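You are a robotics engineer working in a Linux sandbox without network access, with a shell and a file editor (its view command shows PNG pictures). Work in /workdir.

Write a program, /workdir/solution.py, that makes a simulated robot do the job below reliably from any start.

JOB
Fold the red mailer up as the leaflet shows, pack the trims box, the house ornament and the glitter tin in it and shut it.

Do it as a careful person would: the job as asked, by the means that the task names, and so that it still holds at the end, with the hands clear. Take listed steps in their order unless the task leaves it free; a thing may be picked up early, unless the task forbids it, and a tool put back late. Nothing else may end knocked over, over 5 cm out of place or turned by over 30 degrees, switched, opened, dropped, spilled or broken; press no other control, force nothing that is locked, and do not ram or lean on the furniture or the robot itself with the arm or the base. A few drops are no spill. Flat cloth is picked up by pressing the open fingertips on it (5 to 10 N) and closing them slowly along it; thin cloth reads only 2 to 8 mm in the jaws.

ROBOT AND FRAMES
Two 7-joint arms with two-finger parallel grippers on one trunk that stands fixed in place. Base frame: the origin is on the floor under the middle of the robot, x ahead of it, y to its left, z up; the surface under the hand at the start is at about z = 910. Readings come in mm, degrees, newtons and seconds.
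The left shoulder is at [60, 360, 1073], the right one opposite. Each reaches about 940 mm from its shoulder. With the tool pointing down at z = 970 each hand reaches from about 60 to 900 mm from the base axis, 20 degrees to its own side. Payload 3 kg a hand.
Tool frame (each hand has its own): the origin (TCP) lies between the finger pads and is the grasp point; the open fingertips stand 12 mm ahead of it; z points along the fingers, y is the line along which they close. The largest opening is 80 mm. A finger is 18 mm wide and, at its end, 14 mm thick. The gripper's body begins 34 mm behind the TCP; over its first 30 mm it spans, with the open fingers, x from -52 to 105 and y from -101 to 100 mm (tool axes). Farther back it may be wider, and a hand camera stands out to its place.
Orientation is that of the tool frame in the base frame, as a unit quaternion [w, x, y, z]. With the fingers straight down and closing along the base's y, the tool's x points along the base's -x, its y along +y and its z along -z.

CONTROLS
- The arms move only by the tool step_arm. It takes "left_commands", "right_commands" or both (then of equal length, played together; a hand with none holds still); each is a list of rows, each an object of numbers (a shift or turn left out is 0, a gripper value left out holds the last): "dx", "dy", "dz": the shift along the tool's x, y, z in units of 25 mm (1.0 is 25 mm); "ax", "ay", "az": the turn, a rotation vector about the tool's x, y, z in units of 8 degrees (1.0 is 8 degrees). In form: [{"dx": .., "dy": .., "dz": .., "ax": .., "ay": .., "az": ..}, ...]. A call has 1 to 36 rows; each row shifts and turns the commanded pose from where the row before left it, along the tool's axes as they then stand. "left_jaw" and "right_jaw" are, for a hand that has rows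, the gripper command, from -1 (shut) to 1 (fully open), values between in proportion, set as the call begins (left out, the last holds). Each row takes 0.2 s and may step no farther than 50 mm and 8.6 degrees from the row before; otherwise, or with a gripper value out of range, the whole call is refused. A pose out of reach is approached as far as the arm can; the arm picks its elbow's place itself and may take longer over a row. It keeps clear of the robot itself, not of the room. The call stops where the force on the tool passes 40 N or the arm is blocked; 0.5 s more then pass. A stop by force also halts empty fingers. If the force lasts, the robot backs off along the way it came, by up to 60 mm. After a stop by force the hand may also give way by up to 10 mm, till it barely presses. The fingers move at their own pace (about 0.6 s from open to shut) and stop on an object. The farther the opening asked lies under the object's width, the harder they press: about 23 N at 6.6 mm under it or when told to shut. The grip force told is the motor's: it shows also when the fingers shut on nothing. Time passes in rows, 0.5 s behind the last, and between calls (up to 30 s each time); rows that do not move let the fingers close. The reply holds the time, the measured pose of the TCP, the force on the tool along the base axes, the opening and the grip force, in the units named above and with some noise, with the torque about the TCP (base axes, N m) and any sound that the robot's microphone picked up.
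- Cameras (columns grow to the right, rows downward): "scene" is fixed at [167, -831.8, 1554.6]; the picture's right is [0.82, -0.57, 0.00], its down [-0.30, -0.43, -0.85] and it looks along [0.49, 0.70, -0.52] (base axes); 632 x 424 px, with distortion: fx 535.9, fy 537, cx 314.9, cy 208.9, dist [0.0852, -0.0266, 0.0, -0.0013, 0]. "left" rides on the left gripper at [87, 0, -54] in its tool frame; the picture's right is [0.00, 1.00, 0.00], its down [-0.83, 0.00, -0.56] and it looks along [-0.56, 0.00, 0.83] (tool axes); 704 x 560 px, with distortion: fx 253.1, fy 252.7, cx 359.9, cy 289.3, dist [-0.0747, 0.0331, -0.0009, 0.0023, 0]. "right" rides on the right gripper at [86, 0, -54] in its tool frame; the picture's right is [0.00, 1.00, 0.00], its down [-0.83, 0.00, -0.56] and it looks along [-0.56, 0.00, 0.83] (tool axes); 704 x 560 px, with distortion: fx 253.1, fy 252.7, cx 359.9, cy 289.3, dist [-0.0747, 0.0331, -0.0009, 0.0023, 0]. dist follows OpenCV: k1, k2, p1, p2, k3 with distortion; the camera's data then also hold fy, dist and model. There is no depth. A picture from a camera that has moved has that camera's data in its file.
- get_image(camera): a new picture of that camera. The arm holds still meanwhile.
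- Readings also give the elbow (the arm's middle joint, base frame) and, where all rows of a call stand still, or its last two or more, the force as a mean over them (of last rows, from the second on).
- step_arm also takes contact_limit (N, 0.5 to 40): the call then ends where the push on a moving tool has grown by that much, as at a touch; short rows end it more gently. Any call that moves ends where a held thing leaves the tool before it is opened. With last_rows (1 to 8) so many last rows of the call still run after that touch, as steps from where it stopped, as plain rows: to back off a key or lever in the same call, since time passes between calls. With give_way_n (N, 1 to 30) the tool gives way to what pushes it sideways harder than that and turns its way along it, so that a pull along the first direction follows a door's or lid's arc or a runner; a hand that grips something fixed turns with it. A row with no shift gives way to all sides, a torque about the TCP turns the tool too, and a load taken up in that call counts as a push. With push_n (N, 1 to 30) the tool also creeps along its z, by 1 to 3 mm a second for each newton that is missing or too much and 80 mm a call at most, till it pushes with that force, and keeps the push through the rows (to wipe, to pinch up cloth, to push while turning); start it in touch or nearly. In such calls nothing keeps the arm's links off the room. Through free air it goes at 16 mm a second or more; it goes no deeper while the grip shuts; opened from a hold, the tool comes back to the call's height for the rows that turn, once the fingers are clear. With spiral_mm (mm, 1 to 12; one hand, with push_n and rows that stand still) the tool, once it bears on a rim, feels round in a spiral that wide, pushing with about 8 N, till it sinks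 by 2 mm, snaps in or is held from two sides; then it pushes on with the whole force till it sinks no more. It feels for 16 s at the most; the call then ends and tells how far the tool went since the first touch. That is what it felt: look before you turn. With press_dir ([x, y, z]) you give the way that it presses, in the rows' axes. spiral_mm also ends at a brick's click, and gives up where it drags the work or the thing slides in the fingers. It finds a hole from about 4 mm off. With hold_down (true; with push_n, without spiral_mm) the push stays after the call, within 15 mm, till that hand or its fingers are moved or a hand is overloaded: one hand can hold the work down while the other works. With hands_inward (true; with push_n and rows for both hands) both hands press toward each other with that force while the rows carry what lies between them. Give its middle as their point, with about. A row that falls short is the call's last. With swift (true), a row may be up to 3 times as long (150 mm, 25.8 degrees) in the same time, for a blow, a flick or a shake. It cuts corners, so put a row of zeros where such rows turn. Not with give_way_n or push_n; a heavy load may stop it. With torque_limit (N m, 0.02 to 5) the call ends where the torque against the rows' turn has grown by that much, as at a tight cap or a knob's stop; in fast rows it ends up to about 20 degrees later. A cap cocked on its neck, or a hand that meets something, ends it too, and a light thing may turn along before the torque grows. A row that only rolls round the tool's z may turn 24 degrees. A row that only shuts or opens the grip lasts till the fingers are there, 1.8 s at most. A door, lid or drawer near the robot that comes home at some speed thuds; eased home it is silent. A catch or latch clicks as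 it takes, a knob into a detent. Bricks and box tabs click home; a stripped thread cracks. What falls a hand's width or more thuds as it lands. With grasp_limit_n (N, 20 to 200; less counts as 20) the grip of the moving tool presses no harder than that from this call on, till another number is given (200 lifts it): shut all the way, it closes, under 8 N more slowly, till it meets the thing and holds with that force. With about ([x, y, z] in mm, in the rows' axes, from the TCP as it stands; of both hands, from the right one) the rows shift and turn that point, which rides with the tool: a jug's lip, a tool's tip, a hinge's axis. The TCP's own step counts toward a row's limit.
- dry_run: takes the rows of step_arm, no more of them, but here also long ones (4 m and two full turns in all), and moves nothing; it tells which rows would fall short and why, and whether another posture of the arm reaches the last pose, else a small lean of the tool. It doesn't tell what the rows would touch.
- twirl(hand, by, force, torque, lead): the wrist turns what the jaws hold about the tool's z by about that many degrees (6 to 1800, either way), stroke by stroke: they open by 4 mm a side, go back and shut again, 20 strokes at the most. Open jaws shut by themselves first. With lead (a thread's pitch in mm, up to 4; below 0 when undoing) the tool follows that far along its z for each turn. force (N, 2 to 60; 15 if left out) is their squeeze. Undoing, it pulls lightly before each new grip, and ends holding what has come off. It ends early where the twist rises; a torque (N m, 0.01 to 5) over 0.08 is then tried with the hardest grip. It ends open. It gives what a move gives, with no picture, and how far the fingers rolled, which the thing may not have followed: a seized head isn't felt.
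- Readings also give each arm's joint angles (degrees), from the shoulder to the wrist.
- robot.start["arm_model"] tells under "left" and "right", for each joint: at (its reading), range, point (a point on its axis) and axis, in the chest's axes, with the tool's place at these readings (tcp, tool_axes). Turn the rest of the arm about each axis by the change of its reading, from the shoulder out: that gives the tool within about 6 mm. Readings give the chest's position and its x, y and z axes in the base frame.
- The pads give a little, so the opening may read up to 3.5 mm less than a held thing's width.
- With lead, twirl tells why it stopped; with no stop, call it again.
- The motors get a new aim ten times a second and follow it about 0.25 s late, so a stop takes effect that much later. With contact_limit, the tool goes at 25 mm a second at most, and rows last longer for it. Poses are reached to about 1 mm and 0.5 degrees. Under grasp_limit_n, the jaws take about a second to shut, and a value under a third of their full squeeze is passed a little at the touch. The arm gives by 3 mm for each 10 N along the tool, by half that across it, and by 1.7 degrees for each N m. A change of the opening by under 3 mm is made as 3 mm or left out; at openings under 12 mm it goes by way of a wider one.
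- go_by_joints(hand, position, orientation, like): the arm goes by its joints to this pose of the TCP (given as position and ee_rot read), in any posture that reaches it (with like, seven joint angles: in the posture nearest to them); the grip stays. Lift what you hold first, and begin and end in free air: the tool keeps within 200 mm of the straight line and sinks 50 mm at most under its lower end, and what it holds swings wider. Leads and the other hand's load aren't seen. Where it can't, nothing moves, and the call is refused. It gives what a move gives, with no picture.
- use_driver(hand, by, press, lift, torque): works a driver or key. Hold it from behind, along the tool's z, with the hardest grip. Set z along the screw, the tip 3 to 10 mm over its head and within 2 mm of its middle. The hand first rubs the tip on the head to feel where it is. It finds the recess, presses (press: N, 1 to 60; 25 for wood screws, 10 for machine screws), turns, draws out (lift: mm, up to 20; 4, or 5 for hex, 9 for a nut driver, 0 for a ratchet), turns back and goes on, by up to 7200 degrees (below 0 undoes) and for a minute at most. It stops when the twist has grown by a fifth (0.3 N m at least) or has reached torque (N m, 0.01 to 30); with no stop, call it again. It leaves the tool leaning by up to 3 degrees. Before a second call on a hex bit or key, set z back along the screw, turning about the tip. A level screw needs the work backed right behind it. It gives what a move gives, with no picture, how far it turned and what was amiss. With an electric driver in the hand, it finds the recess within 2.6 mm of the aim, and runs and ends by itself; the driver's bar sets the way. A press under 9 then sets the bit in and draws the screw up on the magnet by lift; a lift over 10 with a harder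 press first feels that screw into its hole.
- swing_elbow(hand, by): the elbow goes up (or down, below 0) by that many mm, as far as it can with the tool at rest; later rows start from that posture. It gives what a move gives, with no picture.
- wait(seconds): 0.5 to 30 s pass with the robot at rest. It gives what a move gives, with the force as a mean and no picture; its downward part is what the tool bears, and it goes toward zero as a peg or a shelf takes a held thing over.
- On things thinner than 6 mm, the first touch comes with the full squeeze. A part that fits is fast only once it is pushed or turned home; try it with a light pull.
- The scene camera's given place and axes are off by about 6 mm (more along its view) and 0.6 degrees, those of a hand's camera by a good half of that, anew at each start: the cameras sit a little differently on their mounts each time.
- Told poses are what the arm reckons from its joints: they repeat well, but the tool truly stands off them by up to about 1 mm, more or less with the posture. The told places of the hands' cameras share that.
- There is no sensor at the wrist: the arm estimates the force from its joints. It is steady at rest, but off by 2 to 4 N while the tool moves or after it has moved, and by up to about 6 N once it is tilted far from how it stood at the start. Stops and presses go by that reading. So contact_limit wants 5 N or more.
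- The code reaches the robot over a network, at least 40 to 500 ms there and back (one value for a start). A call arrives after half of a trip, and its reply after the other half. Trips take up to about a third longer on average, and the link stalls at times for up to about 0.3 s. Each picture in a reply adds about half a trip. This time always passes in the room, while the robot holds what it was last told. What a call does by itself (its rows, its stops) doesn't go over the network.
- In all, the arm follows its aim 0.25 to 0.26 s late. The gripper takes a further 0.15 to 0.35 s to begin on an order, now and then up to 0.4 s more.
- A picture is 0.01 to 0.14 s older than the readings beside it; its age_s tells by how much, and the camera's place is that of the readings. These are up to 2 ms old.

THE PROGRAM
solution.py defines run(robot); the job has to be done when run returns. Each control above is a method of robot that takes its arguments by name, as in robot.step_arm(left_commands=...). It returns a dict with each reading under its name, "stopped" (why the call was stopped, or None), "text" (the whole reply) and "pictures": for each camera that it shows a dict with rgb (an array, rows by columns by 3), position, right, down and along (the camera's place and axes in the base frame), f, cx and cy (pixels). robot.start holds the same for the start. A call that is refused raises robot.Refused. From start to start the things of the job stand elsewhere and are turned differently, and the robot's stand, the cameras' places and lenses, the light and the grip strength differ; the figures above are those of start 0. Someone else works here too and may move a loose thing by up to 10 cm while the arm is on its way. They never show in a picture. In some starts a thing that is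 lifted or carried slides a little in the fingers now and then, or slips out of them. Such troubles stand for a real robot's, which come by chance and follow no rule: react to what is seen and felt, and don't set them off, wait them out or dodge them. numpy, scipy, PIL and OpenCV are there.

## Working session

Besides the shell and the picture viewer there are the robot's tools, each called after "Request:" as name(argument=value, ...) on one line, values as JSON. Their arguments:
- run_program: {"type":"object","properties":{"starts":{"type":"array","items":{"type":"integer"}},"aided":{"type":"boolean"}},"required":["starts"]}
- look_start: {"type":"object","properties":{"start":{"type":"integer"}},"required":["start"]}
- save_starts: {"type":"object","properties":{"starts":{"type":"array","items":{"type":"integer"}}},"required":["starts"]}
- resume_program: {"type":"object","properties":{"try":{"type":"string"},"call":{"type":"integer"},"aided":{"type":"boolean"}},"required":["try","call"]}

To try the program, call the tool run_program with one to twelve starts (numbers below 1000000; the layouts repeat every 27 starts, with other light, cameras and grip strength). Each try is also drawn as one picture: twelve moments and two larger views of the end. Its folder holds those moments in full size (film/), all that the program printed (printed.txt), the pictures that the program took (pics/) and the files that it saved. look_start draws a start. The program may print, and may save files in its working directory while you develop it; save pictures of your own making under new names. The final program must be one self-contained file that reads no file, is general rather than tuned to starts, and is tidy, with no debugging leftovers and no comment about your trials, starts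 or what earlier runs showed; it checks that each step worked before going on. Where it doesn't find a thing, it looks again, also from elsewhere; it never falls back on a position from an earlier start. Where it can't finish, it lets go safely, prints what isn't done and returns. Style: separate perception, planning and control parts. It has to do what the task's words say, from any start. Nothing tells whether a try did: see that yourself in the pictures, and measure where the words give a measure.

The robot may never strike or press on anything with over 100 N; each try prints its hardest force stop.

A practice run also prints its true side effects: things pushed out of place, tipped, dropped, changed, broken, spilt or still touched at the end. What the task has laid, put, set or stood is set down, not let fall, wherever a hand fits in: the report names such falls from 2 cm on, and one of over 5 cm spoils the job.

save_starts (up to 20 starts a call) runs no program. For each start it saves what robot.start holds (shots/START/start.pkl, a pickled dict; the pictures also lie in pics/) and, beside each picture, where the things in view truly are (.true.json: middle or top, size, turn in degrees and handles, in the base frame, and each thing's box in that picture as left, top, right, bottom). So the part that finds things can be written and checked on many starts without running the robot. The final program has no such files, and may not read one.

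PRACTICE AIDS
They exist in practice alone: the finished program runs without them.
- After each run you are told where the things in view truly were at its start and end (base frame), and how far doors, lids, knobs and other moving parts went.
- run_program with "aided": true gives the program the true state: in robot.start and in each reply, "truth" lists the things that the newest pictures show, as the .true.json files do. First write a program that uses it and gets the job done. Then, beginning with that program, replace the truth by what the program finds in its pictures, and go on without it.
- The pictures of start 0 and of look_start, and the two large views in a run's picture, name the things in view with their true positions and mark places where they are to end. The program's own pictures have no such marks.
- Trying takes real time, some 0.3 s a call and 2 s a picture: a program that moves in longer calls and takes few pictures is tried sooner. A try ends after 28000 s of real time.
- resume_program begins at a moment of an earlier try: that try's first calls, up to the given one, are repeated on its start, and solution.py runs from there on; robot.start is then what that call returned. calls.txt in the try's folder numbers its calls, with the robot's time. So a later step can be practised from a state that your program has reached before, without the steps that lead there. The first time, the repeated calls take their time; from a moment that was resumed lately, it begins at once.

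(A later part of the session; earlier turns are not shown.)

```bash
cd /workdir && sed -n '36,62p;340,375p;392,412p;445,465p;505,547p' runs/159_start147/log.txt | cut -c1-230; sed -n 1,200p dev.py | head -120
```

```text
  .#59 t=88 lay_out>park:2048 r p[ 553 -141  927] F[ 1 -1  0] w70.3 g0  | [ 36  15  -9 120  -9  57 -37]
  .#61 t=90 park>come_over:1925 r p[ 558 -129 1020] F[ 0 -2 -1] w70.3 g0  | [ 36  10  -8 112  -9  70 -37]
 #62 house ornament True [ 551 -148  -26] err (array([ 1. , -0.3,  0. , -0.3]), 0) [323.    1.1   9. ]
  .#64 t=97 overlook>travel:1811 r p[ 592   24 1134] F[ 1 -2  3] w70.3 g0 l p[ 591  326 1136] F[ 1 -2  1] w29.7 g0  | [ 34  10  -2 101  18  57 -56] [  8  -7 -10 118  20  67 -90]
== 2 raise the front wall call 66 t=97
  .#68 t=103 look>retire:1719 r p[ 443   12 1146] F[ 3 -1  4] w70.3 g0  | [ 30 -20  14 141  13  24 -11]
  .#70 t=106 look>retire:1719 l p[ 440  332 1145] F[0 0 0] w29.7 g0  | [ -2 -46  -2 157  32  49 -65]
 #72 raise_front_wall>look 0.94 [552 173 -89] err [-0.1 -1.9 -0.5]
  .#74 t=111 lift_front_wall>approach:1709 l p[ 464  412 1096] F[-1 -2  1] w80.1 g0  | [-21 -17  13 130   2  80  -8]
  .#76 t=114 lift_front_wall>approach:1711 l p[572 232 998] F[-1  0  0] w80.1 g0  | [-10  10  24 116  -1  69  15]
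  .#78 t=116 lift_front_wall>approach:1709 r p[ 469  -68 1096] F[ 2 -1  4] w80.1 g0  | [ 39 -20  -4 157  -2  -3 -63]
  .#80 t=119 lift_front_wall>approach:1711 r p[432  96 932] F[ 2 -2  4] w80.1 g0  | [-74 -29 124 142 -13 -24 -23]
 #81 check lift_front_wall 0.77 [0.1 0.7 0. ] true [0.1 1.9 0.5]
  .#83 t=122 hold_down>press:1613 l p[571 231 930] F[-2 -1  1] w80.1 g0  | [ -9  16  23 119  -3  61  16]
  .#84 t=123 hold_down>press:1617 l p[571 231 927] F[-4 -1  9] w80.1 g0  | [ -9  16  23 119  -3  61  16]
  .#85 t=125 hold_down>press:1617 l p[571 231 927] F[-10   0  25] w80.1 g0  | [ -9  16  23 119  -3  60  16]
  .#86 t=126 hold_down>press:1619 l p[571 231 927] F[-1  0 24] w80.1 g0  | [ -9  16  23 120  -3  60  16]
  .#87 t=128 raise_front_wall>lift_front_wall:2158 r p[462  94 930] F[ 1 -2  4] w80.1 g0  | [-83 -29 128 138 -18 -23 -22]
  #88 DRY lift_front_wall>_in_reach:1665 right hand would fall short: row 12, 13, 14, 15, 16, 17 (row 12: joint 3 at its end (1 is at the shoulder); short by 5.0 mm and 4.0 degrees; another posture of the arm reaches the last pose
== TROUBLE #88 a move of the right hand is out of reach
  .#89 t=131 go_back>ease_off:1626 l p[571 231 945] F[-1 -1 -2] w80.1 g0  | [ -9  14  23 118  -2  63  16]
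  .#90 t=132 go_back:1644 r p[462  94 930] F[ 1 -2  3] w80.1 g0  | [-83 -29 128 138 -18 -23 -22]
  .#91 t=133 go_back:1644 r p[431  95 931] F[ 3 -1  4] w80.1 g0  | [-74 -28 123 142 -14 -23 -23]
  .#93 t=135 go_back:1644 l p[572 232 998] F[0 0 0] w80.1 g0  | [ -9  10  23 116   0  69  14]
  .#95 t=140 go_back:1644 r p[ 469  -67 1095] F[ 2 -1  3] w80.1 g0  | [ 40 -20  -8 156 -14  -2 -54]
  .#97 t=143 go_back:1644 l p[ 465  414 1094] F[-1 -1 -1] w80.1 g0  | [-19 -16  11 130   1  81  -8]
  .#99 t=146 look>retire:1719 r p[ 444   12 1145] F[ 2 -1  3] w80.1 g0  | [ 39 -19   6 141   7  24  -6]
  .#500 t=796 pack>put_in:2406 r p[566 217 942] F[ 0 -1  4] w55.2 g0  HELD[ 0.2 -0.5 20.7] tilt 0 | [ 27  41  25  89 -13  34  55]
  #501 INBOX trims box [-54.   6.  -2.]
  .#501 t=798 pack>put_in:2410 r p[565 220 942] F[1 0 4] w47.3 g0  HELD[-1.6 -0.6 21.2] tilt 0 | [ 27  41  25  88 -13  34  55]
  .#502 t=799 pack>put_in:2411 r p[565 216 942] F[1 1 3] w53.2 g0  HELD[-1.1  4.  22.8] tilt 0 | [ 27  41  25  90 -13  34  55]
  .#504 t=802 pack>put_in:2412 r p[ 565  206 1031] F[ 2 -1  2] w53.2 g0  | [24 33 28 88 -9 42 53]
 #505 trims box True [569 226 -90] err (array([ 0.2, -1. ,  0. ,  1.6]), 0) [-55.9   5.2  12. ]
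  .#507 t=807 look>retire:1719 r p[ 452   12 1145] F[ 2 -3  4] w53.2 g0  | [ 12 -21  32 139  26  25 -20]
  .#509 t=810 look>retire:1719 l p[ 454  332 1145] F[ 1 -1  0] w29.7 g0  | [ -4 -43   0 154  34  50 -68]
 #511 pack>look 0.88 [564 171 -90] err [ 0.8 -1.7 -0.2]
== 9 pack the house ornament call 511 t=810
  .#513 t=816 stand_by>travel:1811 l p[ 430  391 1200] F[ 0 -2  0] w29.7 g0  | [-26 -36  16 132   9  82 -14]
  .#516 t=826 pick_up>come_over:1925 r p[ 550 -146 1020] F[ 2 -1  1] w70.3 g0  | [ 127  -49  -87  116  -51   82 -184]
 #517 house ornament True [ 551 -149  -27] err (array([ 1. , -1.3,  0. , -0.6]), 0) [319.4 -12.4   9. ]
  .#519 t=830 pick_up>grip:1965 r p[ 550 -149  959] F[ 2 -1  2] w70.3 g0  | [ 129  -50  -94  120  -56   76 -182]
 #520 house ornament True [ 551 -149  -26] err (array([ 1.4, -0.7,  0. , -0. ]), 0) [319.4 -12.4   9. ]
  .#521 t=832 pick_up>grip:1967 r p[ 550 -153  927] F[0 0 0] w70.3 g0  | [ 130  -52  -97  122  -59   73 -181]
  .#522 t=834 pick_up>grip:1968 r p[ 550 -153  927] F[0 0 0] w49.3 g33  HELD[5.3 0.2 7.3] tilt 0 | [ 130  -52  -97  122  -59   73 -181]
  .#523 MOVED house ornament [ 552 -149  919  -27] -> [ 553 -148  951  -27    0] since 522
  .#523 t=836 pick_up>grip:1969 r p[ 551 -151  959] F[1 0 0] w49.3 g34  HELD[4.8 0.7 7.2] tilt 0 | [ 129  -50  -94  120  -56   76 -182]
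  #524 DRY reaches>_in_reach:1665 right hand would fall short: row 17, 18, 19 (row 17: joint 1 at its end (1 is at the shoulder); short by 36.0 mm and 0.0 degrees; another posture of the arm reaches the last pose)
  #525 DRY reaches>_in_reach:1665 right hand would fall short: row 17, 18, 19 (row 17: joint 1 at its end (1 is at the shoulder); short by 36.0 mm and 0.0 degrees; another posture of the arm reaches the last pose)
  .#527 MOVED house ornament [ 553 -148  951  -27] -> [ 535 -123  952  112   21] since 523
  .#527 t=845 put_in>carry:2032 r p[ 538 -119  959] F[ 0 -1 -1] w49.3 g33  HELD[4.5 0.4 7.2] tilt 21 | [ 148  -21 -113  123  -44   63   39]
  #528 DRY carry>_in_reach:1665 right hand would fall short: row 12, 13, 14, 15, 16, 17, 19 (row 12: joint 1 at its end (1 is at the shoulder); short by 5.0 mm and 0.0 degrees; another posture of the arm reaches the last pose)
== TROUBLE #528 a move of the right hand is out of reach
  .#530 MOVED house ornament [ 535 -123  952  112] -> [ 553 -147  951  -27    0] since 527
  .#530 t=853 go_back:1644 r p[ 551 -150  959] F[ 0 -1 -1] w49.3 g33  HELD[4.6 0.1 7.1] tilt 0 | [ 129  -62  -89  119  -64   84 -178]
  .#531 t=854 go_back:1644 r p[ 551 -150  958] F[ 1 -1  0] w49.3 g33  HELD[ 4.7 -0.1  7. ] tilt 0 | [ 129  -62  -89  119  -64   84 -178]
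  .#532 MOVED house ornament [ 553 -147  951  -27] -> [ 552 -149  920  -27    0] since 531
  .#532 t=856 go_back:1644 r p[ 550 -152  927] F[ 1 -1  1] w49.3 g33  HELD[5.  0.6 6.9] tilt 0 | [ 129  -63  -92  121  -67   81 -177]
  .#533 t=858 go_back:1644 r p[ 550 -153  927] F[ 1 -1  1] w49.3 g33  HELD[5.1 0.5 6.9] tilt 0 | [ 129  -63  -92  121  -67   81 -177]
  .#534 t=860 go_back:1647 r p[ 550 -153  928] F[ 1 -1  1] w70.3 g0  | [ 129  -63  -92  121  -67   81 -177]
  .#535 t=862 go_back:1644 r p[ 551 -150  960] F[ 1  0 -1] w70.3 g0  | [ 129  -61  -89  119  -64   84 -178]
  .#537 t=864 go_back:1644 r p[ 550 -148 1020] F[ 1  0 -1] w70.3 g0  | [ 128  -59  -83  116  -59   89 -180]
  .#539 t=872 stand_by>travel:1811 r p[ 440 -352 1197] F[ 1 -1  2] w70.3 g0  | [ 52 -43 -36 130 -24  87   4]
  .#541 t=874 stand_by>travel:1811 r p[ 429 -371 1199] F[1 0 1] w70.3 g0  | [ 45 -44 -34 132 -22  87  21]
  .#573 t=936 pick_up>come_over:1925 r p[ 553 -148 1022] F[1 0 0] w70.3 g0  | [ 127  -49  -87  116  -52   82 -184]
 #574 house ornament True [ 552 -150  -27] err (array([ 0.3, -1.1,  0. , -0.2]), 0) [320.4 -10.4   9. ]
  .#576 t=940 pick_up>grip:1965 r p[ 551 -151  959] F[ 1 -1  2] w70.3 g0  | [ 129  -52  -93  120  -57   77 -181]
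 #577 house ornament True [ 553 -149  -27] err (array([ 0.6, -0.4,  0. ,  0.4]), 0) [320.4 -10.4   9. ]
  .#578 t=942 pick_up>grip:1967 r p[ 551 -153  927] F[1 1 1] w70.3 g0  | [ 130  -53  -97  121  -59   74 -180]
  .#579 t=944 pick_up>grip:1968 r p[ 551 -153  927] F[1 1 1] w49.3 g33  HELD[4.6 0.3 7.7] tilt 0 | [ 130  -53  -97  121  -59   74 -180]
  .#580 MOVED house ornament [ 553 -150  919  -27] -> [ 555 -147  950  -27    0] since 579
  .#580 t=946 pick_up>grip:1969 r p[ 553 -151  958] F[ 1 -1 -1] w49.3 g32  HELD[5.6 0.4 7.8] tilt 0 | [ 129  -52  -93  119  -57   77 -181]
  #581 DRY reaches>_in_reach:1665 right hand would fall short: row 17, 18, 19 (row 17: joint 1 at its end (1 is at the shoulder); short by 40.0 mm and 0.0 degrees; another posture of the arm reaches the last pose)
  #582 DRY reaches>_in_reach:1665 right hand would fall short: row 17, 18, 19 (row 17: joint 1 at its end (1 is at the shoulder); short by 40.0 mm and 0.0 degrees; another posture of the arm reaches the last pose)
  .#584 MOVED house ornament [ 555 -147  950  -27] -> [ 534 -122  951  113   21] since 580
  .#584 t=955 put_in>carry:2032 r p[ 538 -118  958] F[ 1  0 -1] w49.3 g33  HELD[5.2 0.3 7.8] tilt 21 | [ 149  -22 -113  122  -45   64   39]
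  #585 DRY carry>_in_reach:1665 right hand would fall short: row 12, 13, 14, 15, 16, 17, 19 (row 12: joint 1 at its end (1 is at the shoulder); short by 9.0 mm and 0.0 degrees; another posture of the arm reaches the last pose)
== TROUBLE #585 a move of the right hand is out of reach
  .#587 MOVED house ornament [ 534 -122  951  113] -> [ 555 -148  951  -27    0] since 584
  .#587 t=963 go_back:1644 r p[ 552 -151  960] F[ 1  1 -1] w49.3 g33  HELD[4.9 0.9 7.9] tilt 0 | [ 129  -63  -89  118  -65   86 -177]
  .#588 t=964 go_back:1644 r p[ 552 -151  959] F[ 1  1 -2] w49.3 g33  HELD[ 5.2 -0.3  7.7] tilt 0 | [ 129  -63  -89  118  -65   86 -177]
  .#589 MOVED house ornament [ 554 -147  951  -27] -> [ 553 -149  919  -27    0] since 588
  .#589 t=966 go_back:1644 r p[ 551 -152  928] F[1 0 2] w49.3 g33  HELD[5.3 0.5 7.9] tilt 0 | [ 130  -64  -92  120  -67   83 -176]
  .#590 t=968 go_back:1644 r p[ 551 -153  928] F[1 0 2] w49.3 g33  HELD[5.5 0.2 7.9] tilt 0 | [ 130  -64  -92  120  -67   83 -176]
  .#591 t=969 go_back:1647 r p[ 551 -153  928] F[ 2 -1  1] w70.3 g0  | [ 130  -64  -92  120  -67   83 -176]
  .#646 t=1065 pick_up>come_over:1925 r p[ 554 -147 1022] F[2 0 1] w70.3 g0  | [ -40   11   68  119  -15   63 -208]
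 #647 house ornament True [ 554 -150  -27] err (array([ 0.6, -0.6,  0. , -0.5]), 0) [403.2 -24.2   9. ]
  .#649 t=1069 pick_up>grip:1965 r p[ 554 -150  958] F[ 2 -1  1] w70.3 g0  | [ -35   18   62  123  -24   56 -202]
 #650 house ornament True [ 554 -149  -27] err (array([1.2, 0.2, 0. , 0.1]), 0) [403.2 -24.2   9. ]
  .#651 t=1071 pick_up>grip:1967 r p[ 552 -153  927] F[ 1 -1  2] w70.3 g0  | [ -33   22   58  124  -28   53 -199]
  .#652 t=1073 pick_up>grip:1968 r p[ 552 -153  927] F[ 1 -1  2] w49.3 g33  HELD[4.4 0.8 7.4] tilt 0 | [ -33   22   58  124  -28   53 -199]
  .#653 MOVED house ornament [ 554 -150  919  -27] -> [ 555 -148  950  -27    0] since 652
  .#653 t=1075 pick_up>grip:1969 r p[ 553 -151  958] F[ 1  0 -1] w49.3 g33  HELD[4.7 0.7 7.8] tilt 0 | [ -35   18   62  123  -24   56 -202]
  #654 DRY reaches>_in_reach:1665 right hand would fall short: row 18, 19 (row 18: the arm is stretched; short by 32.0 mm and 0.0 degrees; no clear posture reaches the last pose from here; it does with the tool turned by [30.0, 1.
  #655 DRY reaches>_in_reach:1665 right hand would fall short: row 19, 20 (row 19: the arm is stretched; short by 32.0 mm and 0.0 degrees; no clear posture reaches the last pose from here; it does with the tool turned by [30.0, 1.
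  .#657 MOVED house ornament [ 555 -148  950  -27] -> [551 -41 953 134  22] since 653
  .#657 t=1084 put_in>carry:2032 r p[553 -36 959] F[ 1 -2  0] w49.3 g33  HELD[ 4.3 -0.6  6.7] tilt 22 | [ 17  20  23 110 -28  62  12]
  #658 DRY carry>_in_reach:1665 right hand would fall short: row 19, 20, 22 (row 19: the arm is stretched; short by 10.0 mm and 0.0 degrees; no clear posture reaches the last pose from here; it does with the tool turned by [21.0, 
== TROUBLE #658 a move of the right hand is out of reach
  .#660 MOVED house ornament [551 -41 953 134] -> [555 -90 951 -28   0] since 657
  .#660 t=1092 go_back:1644 r p[553 -93 959] F[ 0  0 -1] w49.3 g33  HELD[4.6 0.2 7.4] tilt 0 | [ -26   24   59  117  -28   60 -194]
  .#662 MOVED house ornament [555 -90 951 -28] -> [ 555 -147  951  -28    0] since 660
  .#662 t=1094 go_back:1644 r p[ 553 -150  959] F[ 2  0 -1] w49.3 g33  HELD[4.6 0.3 7.2] tilt 0 | [ -35   18   61  123  -24   57 -201]
  .#663 MOVED house ornament [ 555 -147  951  -28] -> [ 554 -150  919  -27    0] since 662
  .#663 t=1096 go_back:1644 r p[ 552 -152  928] F[ 0 -1  0] w49.3 g33  HELD[4.1 0.3 8.2] tilt 0 | [ -32   22   58  124  -28   54 -198]
  .#664 t=1098 go_back:1644 r p[ 552 -153  928] F[ 0 -1  0] w49.3 g33  HELD[4.2 0.2 8.1] tilt 0 | [ -32   22   58  124  -28   54 -198]
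  .#730 t=1213 pick_up>come_over:1925 r p[ 559 -141 1019] F[ 2 -1  2] w70.3 g0  | [  9  10  18 113 -12  71 -29]
 #731 house ornament True [ 555 -150  -28] err (array([ 0.8, -0.3,  0. ,  0.2]), 0) [243.3   8.5   9. ]
  .#733 t=1217 pick_up>grip:1965 r p[ 556 -147  958] F[1 0 2] w70.3 g0  | [  9  14  17 117 -14  63 -27]
 #734 house ornament True [ 555 -150  -28] err (array([1.2, 0.4, 0. , 0.2]), 0) [243.3   8.5   9. ]
  .#735 t=1219 pick_up>grip:1967 r p[ 554 -152  926] F[ 1 -1 -1] w70.3 g0  | [  9  16  17 119 -16  59 -27]
  .#736 t=1221 pick_up>grip:1968 r p[ 554 -152  926] F[ 1  0 -1] w49.3 g33  HELD[-3.9 -0.2  5.8] tilt 0 | [  9  16  17 119 -16  59 -27]
  .#737 MOVED house ornament [ 555 -150  919  -27] -> [ 558 -146  951  -27    0] since 736
  .#737 t=1223 pick_up>grip:1969 r p[ 557 -147  957] F[ 1  0 -2] w49.3 g33  HELD[-3.3 -0.7  5.7] tilt 0 | [  9  14  17 117 -14  63 -28]
  .#741 MOVED house ornament [ 558 -146  951  -27] -> [ 641 -160  950  -89    0] since 737
  .#741 t=1231 park>carry:2032 r p[ 639 -160  956] F[0 1 0] w49.3 g33  HELD[-3.3 -0.5  5.8] tilt 0 | [ 9 26 10 97  0 71 18]
  .#742 MOVED house ornament [ 641 -160  950  -89] -> [ 636 -160  920  -90    0] since 741
  .#742 t=1232 pick_up>park:2047 r p[ 634 -160  926] F[1 0 0] w49.3 g34  HELD[-3.4  0.1  5.5] tilt 0 | [  9  28  10 100   0  67  19]
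  .#743 t=1234 pick_up>park:2048 r p[ 634 -160  926] F[1 0 1] w70.3 g0  | [  9  28  10 100   0  67  19]
  .#745 t=1236 park>come_over:1925 r p[ 647 -160 1020] F[1 1 1] w70.3 g0  | [ 9 24 10 91  1 79 19]
 #746 house ornament True [ 637 -161  -91] err (array([ 1. , -1.3,  0. , -0.8]), 0) [253.1  90.5   9. ]
  .#747 t=1238 stand_by>travel:1811 l p[ 430  390 1200] F[-1  0  1] w29.7 g0  | [-37 -38  24 132  14  84 -19]
  .#750 t=1245 pick_up>come_over:1925 r p[ 639 -161 1021] F[ 1 -1  1] w70.3 g0  | [ -14   21   36  102  -10   68 -154]
 #751 house ornament True [ 637 -162  -91] err (array([ 0.8, -1.7,  0. , -0.9]), 0) [253.1  90.5   9. ]
  .#753 t=1249 pick_up>grip:1965 r p[ 636 -162  959] F[2 0 2] w70.3 g0  | [ -13   25   34  106  -13   61 -152]
 #754 house ornament True [ 638 -161  -90] err (array([ 2.2, -1.4,  0. , -0.2]), 0) [253.1  90.5   9. ]
  .#755 t=1251 pick_up>grip:1967 r p[ 634 -162  927] F[2 0 2] w70.3 g0  | [ -12   27   34  108  -15   57 -151]
  .#756 t=1253 pick_up>grip:1968 r p[ 634 -162  926] F[1 0 1] w49.3 g33  HELD[3.4 0.5 7.1] tilt 0 | [ -12   27   34  108  -15   57 -151]
  .#757 MOVED house ornament [ 636 -162  919  -90] -> [ 639 -162  951  -90    0] since 756
  .#757 t=1255 pick_up>grip:1969 r p[ 636 -162  958] F[ 2 -1  0] w49.3 g33  HELD[4.  0.5 7. ] tilt 0 | [ -13   25   35  106  -13   61 -152]
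  .#760 MOVED house ornament [ 639 -162  951  -90] -> [ 519 -151 1018  139   20] since 757
  .#760 t=1263 put_in>carry:2032 r p[ 521 -147 1024] F[ 0 -1  0] w49.3 g33  HELD[ 3.3 -0.3  6.9] tilt 20 | [-12  -2  41 128 -16  59 -10]
  .#762 MOVED house ornament [ 519 -151 1018  139] -> [ 551   56 1016   90   20] since 760
  .#762 t=1268 put_in>carry:2032 r p[ 553   59 1023] F[ 1 -2 -2] w49.3 g32  HELD[ 3.  -0.7  7.5] tilt 20 | [  9  34  47  89 -42  84  63]
 #764 check put_in 0.76 [0.2 1.7 0.2] true [-0.   1.7  0.1]
  .#766 MOVED house ornament [ 551   56 1017   90] -> [550  45 934  90  20] since 764
  .#766 t=1272 pack>put_in:2404 r p[552  48 941] F[1 0 1] w49.3 g33  HELD[ 3.1 -0.5  7.6] tilt 20 | [  8  38  46  95 -46  75  68]
  .#767 MOVED house ornament [550  45 934  90] -> [549  42 922  89   0] since 766
  #767 INBOX house ornament [51.  4. -1.]
  .#767 t=1274 pack>put_in:2406 r p[552  48 941] F[ 2 -1  0] w56.3 g0  | [  8  38  45  95 -46  76  68]
  #768 INBOX house ornament [55.  5.  0.]
  .#768 t=1276 pack>put_in:2410 r p[552  45 942] F[ 1 -1  0] w48.2 g0  HELD[ 4.5 -0.1 20.4] tilt 0 | [  8  37  45  96 -46  75  68]
  .#769 t=1277 pack>put_in:2411 r p[552  50 941] F[ 1 -1  0] w54.3 g0  HELD[ 4.4 -4.8 21.9] tilt 0 | [  8  38  45  95 -46  76  68]
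  .#771 t=1280 pack>put_in:2412 r p[ 551   61 1031] F[ 2 -1 -1] w54.3 g0  | [ 10  33  47  88 -41  84  63]
 #772 house ornament True [549  38  90] err (array([-0.9,  0.3,  0. , -1. ]), 0) [55.3  4.1 12. ]
  .#774 t=1285 look>retire:1719 r p[ 434  -66 1145] F[ 1 -2  4] w54.3 g0  | [ 20 -31  18 149  28  28 -28]
  .#776 t=1289 look>retire:1719 l p[ 437  253 1145] F[ 2 -1  0] w29.7 g0  | [-10 -48  17 156  47  51 -64]
 #778 pack>look 0.88 [546  91 -90] err [ 0.2 -2.2  0. ]
== 10 pack the glitter tin call 778 t=1289
"""dev wrapper: logs estimates against truth, saves the job at each step"""
import sys,pickle,traceback,glob,time
sys.path.insert(0,'/workdir')
import main; from main import *
np.set_printoptions(precision=1,suppress=True,linewidth=200)
F=[]
def log(*a):
    if not F: F.append(open('log.txt','w'))
    print(*a,file=F[0],flush=True)
def where():
    f=[x for x in traceback.extract_stack() if x.filename.endswith('main.py') and x.name not in('move','go','go_both','<listcomp>','set_jaws','attempt')]
    return '>'.join(x.name for x in f[-2:])+':%d'%f[-1].lineno if f else ''
short=lambda n:''.join(w[0] for w in n.split())
class Proxy:
    def __init__(s,r,n=0): s.r=r; s.n=n; s.Refused=r.Refused; s.start=r.start; s.tr={}; s.raw=[(c,p,{k:v for k,v in r.start.items() if k!='pictures'}) for c,p in r.start.get('pictures',{}).items()]; s.last=r.start; s.all=[]; s.note(r.start)
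    def note(s,x):
        for t in x.get('truth') or []:
            o=s.tr.get(t['name'])
            if o and t['name'] in (*THINGS,'red mailer') and np.linalg.norm(np.subtract(t['centre'],o['centre']))>12: log('  .#%d MOVED'%s.n,t['name'],np.round([*o['centre'],o['yaw']]).astype(int),'->',np.round([*t['centre'],t['yaw'],t.get('tilt',0)]).astype(int),'since',o['n'])
            s.tr[t['name']]={**t,'n':s.n}; s.all.append(t)
    def inside(s,x):
        T={t['name']:t for t in x.get('truth') or []}; m=T.get('red mailer'); L=s.__dict__.setdefault('ins',{})
        if not m: return
        if m.get('tilt',0)>2 and L: log('  .#%d mailer tilt'%s.n,m['tilt'])
        if m.get('tilt',0)>2: return
        for name in THINGS:
            if name in T:
                P=inverse(flat_pose(*m['centre'],m['yaw']))@flat_pose(*T[name]['centre'],T[name]['yaw']); q=np.array([P[0,3],P[1,3],wrap(yaw_of(P),180)*(name!='glitter tin')])
                if abs(P[0,3])>90 or abs(P[1,3])>50 or P[2,3]>15: continue
                if name not in L or np.abs(q-L[name]).max()>2: log('  #%d INBOX'%s.n,name,q); L[name]=q
    def dry_run(s,**k):
        x=s.r.dry_run(**k); s.n+=1
        if not x['text'].startswith('every row'): log('  #%d DRY'%s.n,where(),x['text'][:230].replace('\n',' '))
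        return x
    def get_image(s,**k):
        x=s.r.get_image(**k); s.n+=1; s.note(x)
        s.vlog(k['camera'],x)
        if s.raw is not None: s.raw.append((k['camera'],x['pictures'][k['camera']],{a:b for a,b in s.last.items() if a!='pictures'}))
        return x
    def vlog(s,c,x):
        with open('views.pkl','ab') as f: pickle.dump((s.n,c,{a:b for a,b in x['pictures'][c].items() if a!='rgb'},{a:b for a,b in s.last.items() if a not in('pictures','text','truth')},dict(s.job.world.state),dict(s.job.world.things),x.get('truth')),f)
    def step_arm(s,**k):
        x=s.last=s.r.step_arm(**k); s.n+=1; s.note(x); s.inside(x); H=[h for h in SIDES if h+'_commands' in k]
        ang=' '.join(short(t['name'][11:])+'=%d'%t['now'] for t in x.get('truth') or [] if 'now' in t and 'mailer' in t['name'] and abs(t['now'])>1.5 and abs(t['now']-89.5)>2)
        for t in x.get('truth') or []:
            for h in H:
                if t['name'] in THINGS and 40<x[h+'_gripper_width']<56:
                    P=make_pose(x[h+'_position'],Rotation.from_quat(np.roll(x[h+'_ee_rot'],-1)).as_matrix()); q=apply(inverse(P),t['centre'])
                    if np.linalg.norm(q)<50: ang+=' HELD%s tilt %d'%(q,t.get('tilt',0))
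        heard=[l for l in x['text'].splitlines() if l.startswith('heard')]
        log('  .#%d t=%.0f'%(s.n,x['t']),where(),*['%s p%s F%s w%.1f g%.0f'%(h[0],np.round(x[h+'_position']).astype(int),np.round(x[h+'_force']).astype(int),x[h+'_gripper_width'],x[h+'_finger_force']) for h in H],ang,'|',*[str(np.round(x[h+'_joint angles']).astype(int)) for h in H])
        if x['stopped'] or heard: log('  #%d'%s.n,where(),(x['stopped'] or '')[:110],*heard)
        return x
    def __getattr__(s,name):
        def f(**k): x=s.last=getattr(s.r,name)(**k); s.n+=1; s.note(x); log('  #%d'%s.n,name,where(),x['stopped'] or '',*[str(np.round(x[h+'_joint angles']).astype(int)) for h in SIDES]); return x
        return f
def start(robot,first=0,last=99,src=None,patch=None,at=None,call=None,trouble=False):
    job=Job(robot); n=0
    if src:
        d=pickle.load(open('/workdir/runs/%s/job%d.pkl'%(src,first if at is None else at),'rb')); n=d.pop('n'); job.__dict__.update(d); job.arms.reading=robot.start; job.world.__dict__.setdefault('rests',{})
        if call: n=call; job.arms.aim={h:job.arms.pose(h) for h in SIDES}
    p=job.arms.robot=Proxy(robot,n); p.job=job; p.raw=None if src else p.raw; W=World
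    def report(self,tag,st=None,share=0):
        st=st or self.state; m=p.tr.get('red mailer'); o=[]
        for name in CREASES:
            t=p.tr.get('red mailer '+{'front':'front wall','back':'back wall','tuck':'tuck flap'}.get(name,name.replace('outer','outer wall').replace('inner','inner wall').replace('top','wall top').replace('wing','lid wing')))
            if t and p.n-t['n']<4 and (abs(t['now']-st[name])>2.5 or abs(t['now'])>15 and abs(t['now']-90)>1.5): o.append('%s=%d%+.0f'%(short(name),t['now'],st[name]-t['now']))
            elif not t and abs(st[name])>15: o.append('%s~%d'%(short(name),st[name]))
        log(' #%d'%p.n,tag,'%.2f'%share,np.round([st['x'],st['y'],st['yaw']]).astype(int),'err',np.array([st['x']-m['centre'][0],st['y']-m['centre'][1],wrap(st['yaw']-m['yaw'])]) if m else '',*o)
    def hook(cls,name,after):
        g=getattr(cls,name)
        def f(self,*a,**k): r=g(self,*a,**k); after(self,r,*a); return r
        setattr(cls,name,f)
    def thing(self,r,views,name):
        t=p.tr.get(name); P=self.things[name]
        log(' #%d'%p.n,name,r,np.round([*P[:2,3],yaw_of(P)]).astype(int),'err',(np.r_[P[:3,3]+[0,0,9]-t['centre'],wrap(yaw_of(P)-t['yaw'],180)],t['tilt']) if t else '', apply(inverse(self.mailer),t['centre']) if t else '')
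    hook(W,'track',lambda self,r,*a:report(self,where().split(':')[0],*r)); hook(W,'calibrate',lambda self,r,*a:report(self,'calibrate')); hook(W,'track_thing',thing)
    hook(World,'locate',lambda self,r,*a:'drift' in where() and log(' #%d check'%p.n,traceback.extract_stack()[-5].name,'%.2f'%r[1],np.array([r[0][k]-self.state[k] for k in('x','y','yaw')]),'true',np.array([*p.tr['red mailer']['centre'][:2],p.tr['red mailer']['yaw']])-[self.state[k] for k in('x','y','yaw')] if 'red mailer' in p.tr else ''))
    def fallen(self,r,views,name,*a):
        t=p.tr.get(name); P=self.things[name]; log(' #%d fallen'%p.n,name,r,'%.2f'%SF[0],'h%d'%self.standing_height(name),np.round([*P[:2,3],yaw_of(P)]).astype(int),'true',np.round([*t['centre'],t['yaw'],t['tilt']]).astype(int))
    SF=[0]; sf=main.search_fallen
    def sf2(*a): r=sf(*a); SF[0]=r[0]; return r
    main.search_fallen=sf2; hook(W,'find_fallen',fallen)
    gb=Arms.go_back
    def go_back(self): log('== TROUBLE #%d'%p.n,sys.exc_info()[1]); gb(self)
    Arms.go_back=go_back
    if patch: patch(job)
    for i,(name,step) in enumerate(job.steps()):
        if i<first: continue
        job.arms.robot=None; pickle.dump({**{k:v for k,v in job.__dict__.items() if not callable(v)},'n':p.n},open('job%d.pkl'%i,'wb')); job.arms.robot=p
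        if i>=last: break
        log('== %d %s call %d t=%.0f'%(i,name,p.n,job.arms.reading['t']))
        if trouble and i==first:
            def step(step=step):
                if not job.setbacks: raise Trouble('resumed')
                step()
        try: ok=job.attempt(name,step)
        except Exception: log(traceback.format_exc()); raise
        if i==0 and p.raw: pickle.dump((p.raw,p.all),open('survey.pkl','wb')); p.raw=None
        if not ok: log('== FAILED',name); return job
    log('== END call %d t=%.0f'%(p.n,job.arms.reading['t']))
    return job
```

```bash
cd /workdir && cat src/p4_room.py
```

```text
# =================================================================================================
# Planning: room for the work, for sliding the blank and for moving the things
# =================================================================================================

EDGE_TO_BASE = 93.0                              # leaves the front wall's rim out over the edge
BLANK_MIDDLE = np.array([0, 55.0, 0])
SHOULDERS = {hand: np.array([60, -360 * side, 1073]) for hand, side in SIDES.items()}
WORK_SPACE = (                                   # (u, v, v, z): what the folding needs, from z up
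    (242, -58, 58, 0), (176, -78, 78, 0), (148, -124, 205, 0), (86, -124, 290, 0),
    (425, -30, 60, 90), (310, -200, 210, 90), (240, -200, 260, 90))


def hand_points(opening):
    points = np.vstack([wire_points(part, 9) for part in hand_parts(opening)])
    return points[np.unique(np.round(points / (9, 9, 12)), axis=0, return_index=True)[1]]


def forearm_points(hand, poses):
    """For each tool pose, points under the forearm. It meets the wrist beside the tool's axis, and
    bulges along the axis of that joint toward the other arm."""
    def unit(vectors):
        return vectors / np.linalg.norm(vectors, axis=1, keepdims=True)

    side, poses = SIDES[hand], np.array(poses)
    wrists, fingers = poses[:, :3] @ (0, 0, -WRIST, 1), poses[:, :3, 2]
    to_elbow = unit(apply(turn("z", -4 * side), unit((SHOULDERS[hand] - wrists) * (1, 1, 0))) + (0, 0, 0.6))
    axes = unit(np.cross(fingers, to_elbow))
    joints = wrists + 88 * np.cross(axes, fingers)
    return np.stack([joints + to_elbow * along + axes * aside * side - (0, 0, 45 - 15 * (aside in (-45, bulge)))
                     for along, bulge in ((-35, 110), (0, 122), (40, 115), (80, 100), (120, 80))
                     for aside in np.linspace(-45, bulge, 6)], 1)


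def thing_points(name):
    """Points all over a thing's footprint."""
    return wire_points(np.array([(x, y, 0) for x, y in THINGS[name][::len(THINGS[name]) // 6 + 1]]), 7)


def work_space_points():
    points = [(a, b, z) for u, v0, v1, z in WORK_SPACE for a in sweep(-u, u, 14) for b in sweep(v0, v1, 14)]
    return np.array(points)


class Room:
    """The counter with its front edge and the heights of what stands on it."""

    def __init__(self, heights, z, edge):
        self.z, self.edge = z, edge
        self.heights = np.where(self.inland(MAP.points(z)) > 24, heights, 0)
        self.distances = np.array([ndimage.distance_transform_edt(self.heights <= level) for level in LEVELS])

    def inland(self, points):
        """How far points lie behind the counter's edge."""
        return points[..., 0] - self.edge[0] - self.edge[1] * points[..., 1]

    def edge_pose(self, y, inland):
        """The pose of a mailer that faces the edge from that far behind it."""
        return flat_pose(self.edge[0] + self.edge[1] * y + inland, y, self.z, -90 - bearing(1, self.edge[1]))

    def handy_pose(self, y):
        """Where along the counter's depth the hands work best on the mailer, once it need not stand out."""
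        return self.edge_pose(y, np.clip(560 - self.edge[0], 66, 110))

    def without(self, things):
        """The room with the things, and their blurred borders in the map, taken out."""
        heights = self.heights.copy()
        for name, pose in things.items():
            footprint = MAP.cover([apply(pose, [(x, y, 0) for x, y in THINGS[name]])])
            heights[ndimage.distance_transform_edt(~footprint) * MAP.cell < 22] = 0
        return Room(heights, self.z, self.edge)

    def holding(self, things, state=None):
        """The room with the things, and the mailer in that state, put in."""
        tops = [apply(pose, [(x, y, THING_HEIGHT) for x, y in THINGS[name]]) for name, pose in things.items()]
        panels = [apply(pose, [(u, v, CARD) for u, v in outline])
                  for pose, (*_, outline) in zip(panel_poses(state) if state else [], PANELS.values())]
        return self.filled(tops + panels)

    def filled(self, faces):
        """The room with something standing up to each of the faces."""
        heights = self.heights
        for points in faces:
            heights = np.maximum(heights, MAP.cover([points]) * (points[:, 2].max() - self.z))
        return Room(heights, self.z, self.edge)

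    def lowered(self, heights):
        """The room with nothing higher than in another map."""
        return Room(np.minimum(self.heights, heights), self.z, self.edge)

    def reserving(self, slide, work_pose, *places):
        """An empty room in which all that the blank's slide and the folding need stands high, and
        so do the surroundings of the places."""
        outlines = [outline for pose in slide for outline in blank_outlines(pose)]
        outlines += [apply(place, [(130 * cos(a), 130 * sin(a), 0) for a in range(0, 360, 30)]) for place in places]
        outlines += [apply(work_pose, corners((-u, u), (v0, v1), (0,)))[[0, 1, 3, 2]]
                     for u, v0, v1, z in WORK_SPACE if z < 30]
        return Room(ndimage.binary_dilation(MAP.cover(outlines), iterations=3) * 500, self.z, self.edge)

    def gaps(self, points):
        """For each point, the level distance to the nearest thing that reaches up to it."""
        level = np.maximum(np.searchsorted(LEVELS, points[..., 2] - self.z) - 1, 0)
        cell = np.clip(np.rint(MAP.index(points)).astype(int), 0, np.array(self.heights.shape) - 1)
        return self.distances[level, cell[..., 0], cell[..., 1]] * MAP.cell

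    def clearance(self, poses, points):
        """The least gap round points that ride on each of the poses."""
        poses = np.array(poses)
        return self.gaps(points @ poses[:, :3, :3].transpose(0, 2, 1) + poses[:, None, :3, 3]).min(1)

    def arm_clearance(self, hand, poses, points):
        """The same for poses of a hand, with its forearm."""
        return np.minimum(self.clearance(poses, points), self.gaps(forearm_points(hand, poses)).min(1))


def open_box(pose):
    """The state of the mailer at the pose when it is ready to be packed."""
    folds = {name: 90.0 * (name not in ("lid", "tuck") and "wing" not in name) for name in CREASES}
    return {**folds, "x": pose[0, 3], "y": pose[1, 3], "z": pose[2, 3], "yaw": yaw_of(pose)}


def strain(hand, pose):
    """How awkward a tool pose is for the arm: 0 if easy, over 1 if likely out of its reach."""
    arm = apply(pose, (0, 0, -WRIST)) - SHOULDERS[hand]
    azimuth = (lean_and_azimuth(pose, hand)[1] - bearing(arm[0], arm[1])) * -SIDES[hand]
    stretch = np.linalg.norm(arm) + 0.2 * max(arm[2] - 80, 0)
    return max(0, (stretch - 700) / 85, (380 - stretch) / 100, (abs(azimuth - 100) - 115) / 40)


def risen(hand, pose, height):
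    """The pose that much higher. An outstretched arm gets there by swinging up from its shoulder."""
    arm = apply(raised(pose, height), (0, 0, -WRIST)) - SHOULDERS[hand]
    if np.linalg.norm(arm) < 720:
        return raised(pose, height)
    return turn("y", -bearing(arm[0], height), SHOULDERS[hand]) @ pose


def choose_work_pose(room, inland=EDGE_TO_BASE):
    """Where along the counter's edge the folding has the most room."""
    points = work_space_points()

    def cost(y):
        return np.exp(-room.gaps(apply(room.edge_pose(y, inland), points)) / 10).sum() + abs(y - 70) / 10

    return room.edge_pose(min(range(0, 201, 5), key=cost), inland)


def plan_slide(room, start, goal):
    """The poses through which the flat blank is best slid, on the counter and clear of the rest."""
    rim = np.column_stack([RIMS.points, np.zeros(len(RIMS.points))])[RIMS.cut][::3]
    a, b = apply(start, BLANK_MIDDLE), apply(goal, BLANK_MIDDLE)
    swing = wrap(yaw_of(goal) - yaw_of(start))
    shares = sweep(0, 1, 1 / max(np.linalg.norm(b - a) / 12, abs(swing) / 3, 3))
    best = (np.inf, None)
    for bulge in itertools.product(range(-90, 91, 15), range(-120, 121, 20), (0,)):
        middles = a + np.outer(shares, b - a) + np.outer(np.minimum(1.5 * sin(180 * shares), 1), bulge)
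        poses = [flat_pose(*middle, yaw_of(start) + swing * share) @ shift(*-BLANK_MIDDLE)
                 for middle, share in zip(middles, shares)]
        cost = (np.maximum(20 - room.clearance(poses, rim), 0) ** 2).mean() + np.linalg.norm(bulge) / 8
        cost += (np.maximum(85 - room.inland(middles), 0) ** 2 + np.maximum(middles[:, 0] - 640, 0) ** 2 / 60).mean()
        best = min(best, (cost, poses), key=lambda pair: pair[0])
    return best[1]


NOTCHES = (((144.3, -55.4), (1, -1)), ((144.3, 55.4), (1, 1)), ((82.3, 220.9), (1, 1)))
NOTCH_OPENING = 30.0


def notch_pose(notch, side, azimuth, lean, gap):
    """One finger in an inner corner of the blank, that far from both rims and leaning over the card.
    The other rests on the card and so keeps it just off the counter, on which it would stick."""
    corner, out = np.array(NOTCHES[notch]) * (side, 1)
    along_x, along_y = np.sign(out @ downward(azimuth)[:2, :2])
    axes = downward(azimuth, -lean * along_x, 2.7 * along_y)
    return placed((*(corner + out * gap), CARD - 1.4), axes,
                  (-along_x * HALF_FINGER, along_y * NOTCH_OPENING / 2, TIP))


def plan_strokes(room, path):
    """Ways to begin a slide with the blank caged between two fingers in opposite notches, the best
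    first: (how many poses of the path it gets through, hand: (notch, side, azimuth, lean))."""
    points = hand_points(NOTCH_OPENING)
    options = {hand: [] for hand in SIDES}
    for hand, *hold in itertools.product(SIDES, range(3), (1, -1), range(0, 360, 90), (0, 20)):
        poses = np.array(path) @ notch_pose(*hold, 0)
        cost = np.maximum([max(strain(hand, pose), strain(hand, raised(pose, 50))) for pose in poses],
                          1.2 - room.clearance(poses, points) / 25)
        wrists = poses[:, 1] @ (0, 0, -WRIST / 2, 1)
        options[hand].append((hold, np.maximum.accumulate(cost), wrists))
    ways = []
    for (left, left_cost, left_y), (right, right_cost, right_y) in itertools.product(options["left"], options["right"]):
        if left[1] != right[1] and (left[0] == 0) != (right[0] == 0):
            crossing = np.maximum.accumulate(1 - (left_y - right_y - 60) / 120)
            cost = np.max([left_cost, right_cost, crossing], 0)
            count = np.count_nonzero(cost < 1)
            if count > 2:
                facing = sum(abs(wrap(yaw_of(path[count // 2]) + hold[2] - 180)) for hold in (left, right))
                merit = count / len(path) + 0.5 * (count == len(path)) - 0.3 * cost[count - 1] - facing / 2000
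                merit -= 0.03 * (left[0] + right[0]) + (left[3] + right[3]) / 15
                ways.append((merit, count, {"left": left, "right": right}))
    return [way[1:] for way in sorted(ways, key=lambda way: -way[0])]


GRASP_OPENING = 70.0


def plain_grasp(name, azimuth):
    """The grasp, in the thing's frame, with which it can be put into the box."""
    return placed((0, -5 * (name == "house ornament"), 5), downward(azimuth, 7 if SLOTS[name] else 3), (0, 0, TIP))


def grasp_choices(name, plain):
    """(cost, grasp in the thing's frame) of the plain grasps, or of all."""
    round_thing = name == "glitter tin"
    for end in range(0, 360, 15) if round_thing else (-90, 90):
        yield 0.0, plain_grasp(name, end)
        skews = (0,) if round_thing else (0, -12, 12, -24, 24)
        for skew, pitch, roll in [] if plain else itertools.product(skews, (0, -15, 20, 35), (0, -8, 8)):
            height = 2 + HALF_FINGER * abs(sin(pitch)) + (GRASP_OPENING / 2 + FINGER) * abs(sin(roll))
            point = (0, -5 * (name == "house ornament"), height)
            yield (0.1 + abs(skew) / 40 + abs(pitch) / 120 + abs(roll) / 14,
                   placed(point, downward(end + skew, pitch, roll), (0, 0, TIP)))


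def way_down(pose):
    """The poses through which the hand comes down to a grasp or a release."""
    return [raised(backed(pose, 50), 45), raised(backed(pose, 20), 12), pose]


def awkwardness(room, hand, pose, points):
    """The cost of working in a pose, from its strain and its clearance; over 3 it is no option."""
    poses = way_down(pose)
    worst, gap = max(strain(hand, each) for each in poses), room.arm_clearance(hand, poses, points).min()
    return np.inf if worst > 1.15 or gap < 5 else worst ** 2 + max(30 - gap, 0) ** 2 / 350


def ranked(ways, most):
    """Of ways (cost, ...), those that cost less than that, the cheapest first."""
    return sorted((way for way in ways if way[0] < most), key=lambda way: way[0])


def plan_grasps(room, name, pose, plain):
    """(cost, hand, grasp in the thing's frame) of the grasps that have room."""
    points = hand_points(GRASP_OPENING)
    return ranked([(cost + awkwardness(room, hand, pose @ grasp, points) + abs(wrap(yaw_of(pose @ grasp) - 180)) / 600
                    + max(side * (pose[1, 3] - 120) + 60, 0) / 250, hand, grasp)
                   for cost, grasp in grasp_choices(name, plain)
                   for hand, side in SIDES.items() if side * (pose[1, 3] - 70) < (170 if plain else 260)], 3)


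def thinned(grasps, pose):
    """The best grasp of each hand from each side."""
    best = {}
    for cost, hand, grasp in grasps:
        best.setdefault((hand, round(yaw_of(pose @ grasp) / 60) % 6), (cost, hand, grasp))
    return list(best.values())


def pushing_hands():
    """(cost, pose) of shut hands whose fingers reach along x to the origin, just off the counter."""
    points = hand_points(0)
    for azimuth, lean, lean_to in itertools.product(range(0, 360, 90), (0, 15, 30, 42), range(0, 360, 90)):
        pose = turn("z", lean_to) @ turn("y", lean) @ downward(azimuth - lean_to) @ shift(z=-TIP)
        fingers = apply(pose, points[points[:, 2] > -5])
        pose = shift(-fingers[:, 0].max(), 0, 4 - fingers[:, 2].min()) @ pose
        if (lean or not lean_to) and apply(pose, points[points[:, 2] < -30])[:, 2].min() > 3 + 19 * (lean_to == 0):
            yield lean / 100 + 0.2 * abs(sin(azimuth)), pose


def plan_pushes(room, name, pose):
    """(cost, hand, its poses, the thing's last pose) of pushes with the shut fingers, straight or
    round a bend, after which the thing can be taken. It turns till it lies flat against them."""
    hand, points, foot = "right" if pose[1, 3] < 150 else "left", hand_points(0), thing_points(name)
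    ways = []
    for face, slant, bend in itertools.product(range(0, 360, 90), (0, -20, 20), (0, 0.3, -0.3, 0.6, -0.6)):
        if bend * slant < 0 or bend and name == "glitter tin":
            continue
        contact = turn("z", face) @ shift(x=apply(turn("z", -face), foot)[:, 0].min())
        step = turn("z", bend * 7) @ shift(x=14) @ turn("z", bend * 7)
        track = np.array([pose @ contact @ turn("z", slant) @ np.linalg.matrix_power(step, k) for k in range(13)])
        passed = [each @ turn("z", -slant * max(1 - k / 4, 0)) @ inverse(contact) for k, each in enumerate(track)]
        track[0] = track[0] @ shift(x=-8)
        gaps = room.clearance(passed, foot)
        hands = ranked([(cost + awkwardness(room, hand, track[0] @ touch, points), touch)
                        for cost, touch in pushing_hands()], 3.5)
        for count in (3, 5, 7, 10, 13):
            end = passed[count - 1]
            if gaps[:count].min() < min(gaps[0], 8) or gaps[count - 1] < 8 or room.inland(end[:3, 3]) < 70:
                break
            strokes = [(cost, list(track[:count] @ touch)) for cost, touch in hands]
            strokes = ranked([(cost + awkwardness(room, hand, poses[-1], points), poses) for cost, poses in strokes
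                              if room.arm_clearance(hand, poses, points).min() >= 5], 6)
            for grasp_cost, *_ in plan_grasps(room, name, end, False)[:1] if strokes else ():
                ways += [(cost + 2 * grasp_cost + count / 10 + abs(bend) + abs(slant) / 50, hand, poses, end)
                         for cost, poses in strokes[:2]]
    return ranked(ways, np.inf)


def plan_topples(room, name, pose, height):
    """(cost, hand, its poses) of pushes that tip over a thing that stands on an edge, along the pose's x."""
    hand, points = "right" if pose[1, 3] < 150 else "left", hand_points(0)
    ways = []
    for face, (cost, touch) in itertools.product((90, -90), pushing_hands()):
        poses = [pose @ turn("z", face) @ shift(x, 0, 0.7 * height) @ touch for x in sweep(-17, 0.3 * height, 8)]
        bed = room.clearance([pose @ turn("z", face) @ shift(x=height / 2 + 9) @ turn("z", 90)], thing_points(name))[0]
        cost += sum(awkwardness(room, hand, each, points) for each in (poses[0], poses[-1])) + max(25 - bed, 0) / 10
        ways += [(cost, hand, poses)] * int(bed > 0)
    return ranked(ways, 7)


def plan_parking(room, later, taken, name, pose, hand, grasp):
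    """(cost, pose) of the places to set a thing down in. room: as it is now; later: as it will be
    when the thing is fetched; taken: a Room in which the places that have to stay free stand high."""
    points, foot = hand_points(GRASP_OPENING), thing_points(name)
    spots = [room.edge_pose(y, inland) @ turn("z", yaw) for inland in range(60, 420, 20)
             for y in range(-420, 560, 20) for yaw in range(0, 360, 45)]
    gaps = np.minimum(taken.clearance(spots, foot), room.clearance(spots, foot) - 8)
    ways = []
    for spot, gap in zip(spots, gaps):
        if gap > 8 and abs(wrap(yaw_of(spot @ grasp) - yaw_of(pose @ grasp))) < 120 and strain(hand, spot @ grasp) < 1:
            cost = awkwardness(room, hand, spot @ grasp, points)
            if cost < 3:
                cost += min(3 + room.inland(spot[:3, 3]) / 150,
                            *(awkwardness(later, hand, spot @ plain_grasp(name, end), points) for end in (-90, 90)))
                ways.append((cost + max(30 - gap, 0) / 25 + np.linalg.norm(spot[:2, 3] - pose[:2, 3]) / 400, spot))
    return ranked(ways, np.inf)


def plan_routes(room, hand, start, end, points, detours, loaded):
    """(cost, poses) of ways from start to end, straight or by a detour where the hand turns.
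    A load might slip, so it is kept low and away from the counter's edge."""
    def cost(marks):
        poses = np.array([pose for a, b in zip(marks, marks[1:]) for pose in between(a, b, hand, 25, 12)])
        risk = (poses[:, 2, 3] - room.z - 20) / 500 + np.maximum(65 - room.inland(poses[:, :3, 3]), 0) / 130
        close = np.maximum(22 - room.arm_clearance(hand, poses, points), 0) ** 2 / 40
        return (close + loaded * risk).sum() + 20 * max(0, max(strain(hand, mark) for mark in marks[1:]) - 0.9)

    def leg(a, b):
        """Up as far as it takes, over and down."""
        arcs = {lift: [raised(mark, max(min(a[2, 3], b[2, 3]) + lift - mark[2, 3], 0)) for mark in (a, b)] + [b]
                for lift in (0, 35, 70, 110, 160, 220)}
        return ranked([(cost([a, *arc]) + lift / 100, arc) for lift, arc in arcs.items()], np.inf)[0]

    ways = [leg(start, end)]
    for detour in detours:
        come, turned = make_pose(detour, start), make_pose(detour, end)
        (first_cost, first), (last_cost, last) = leg(start, come), leg(turned, end)
        ways.append((first_cost + cost([come, turned]) + last_cost + 1 - loaded, first + [turned] + last))
    return ranked(ways, np.inf)
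```

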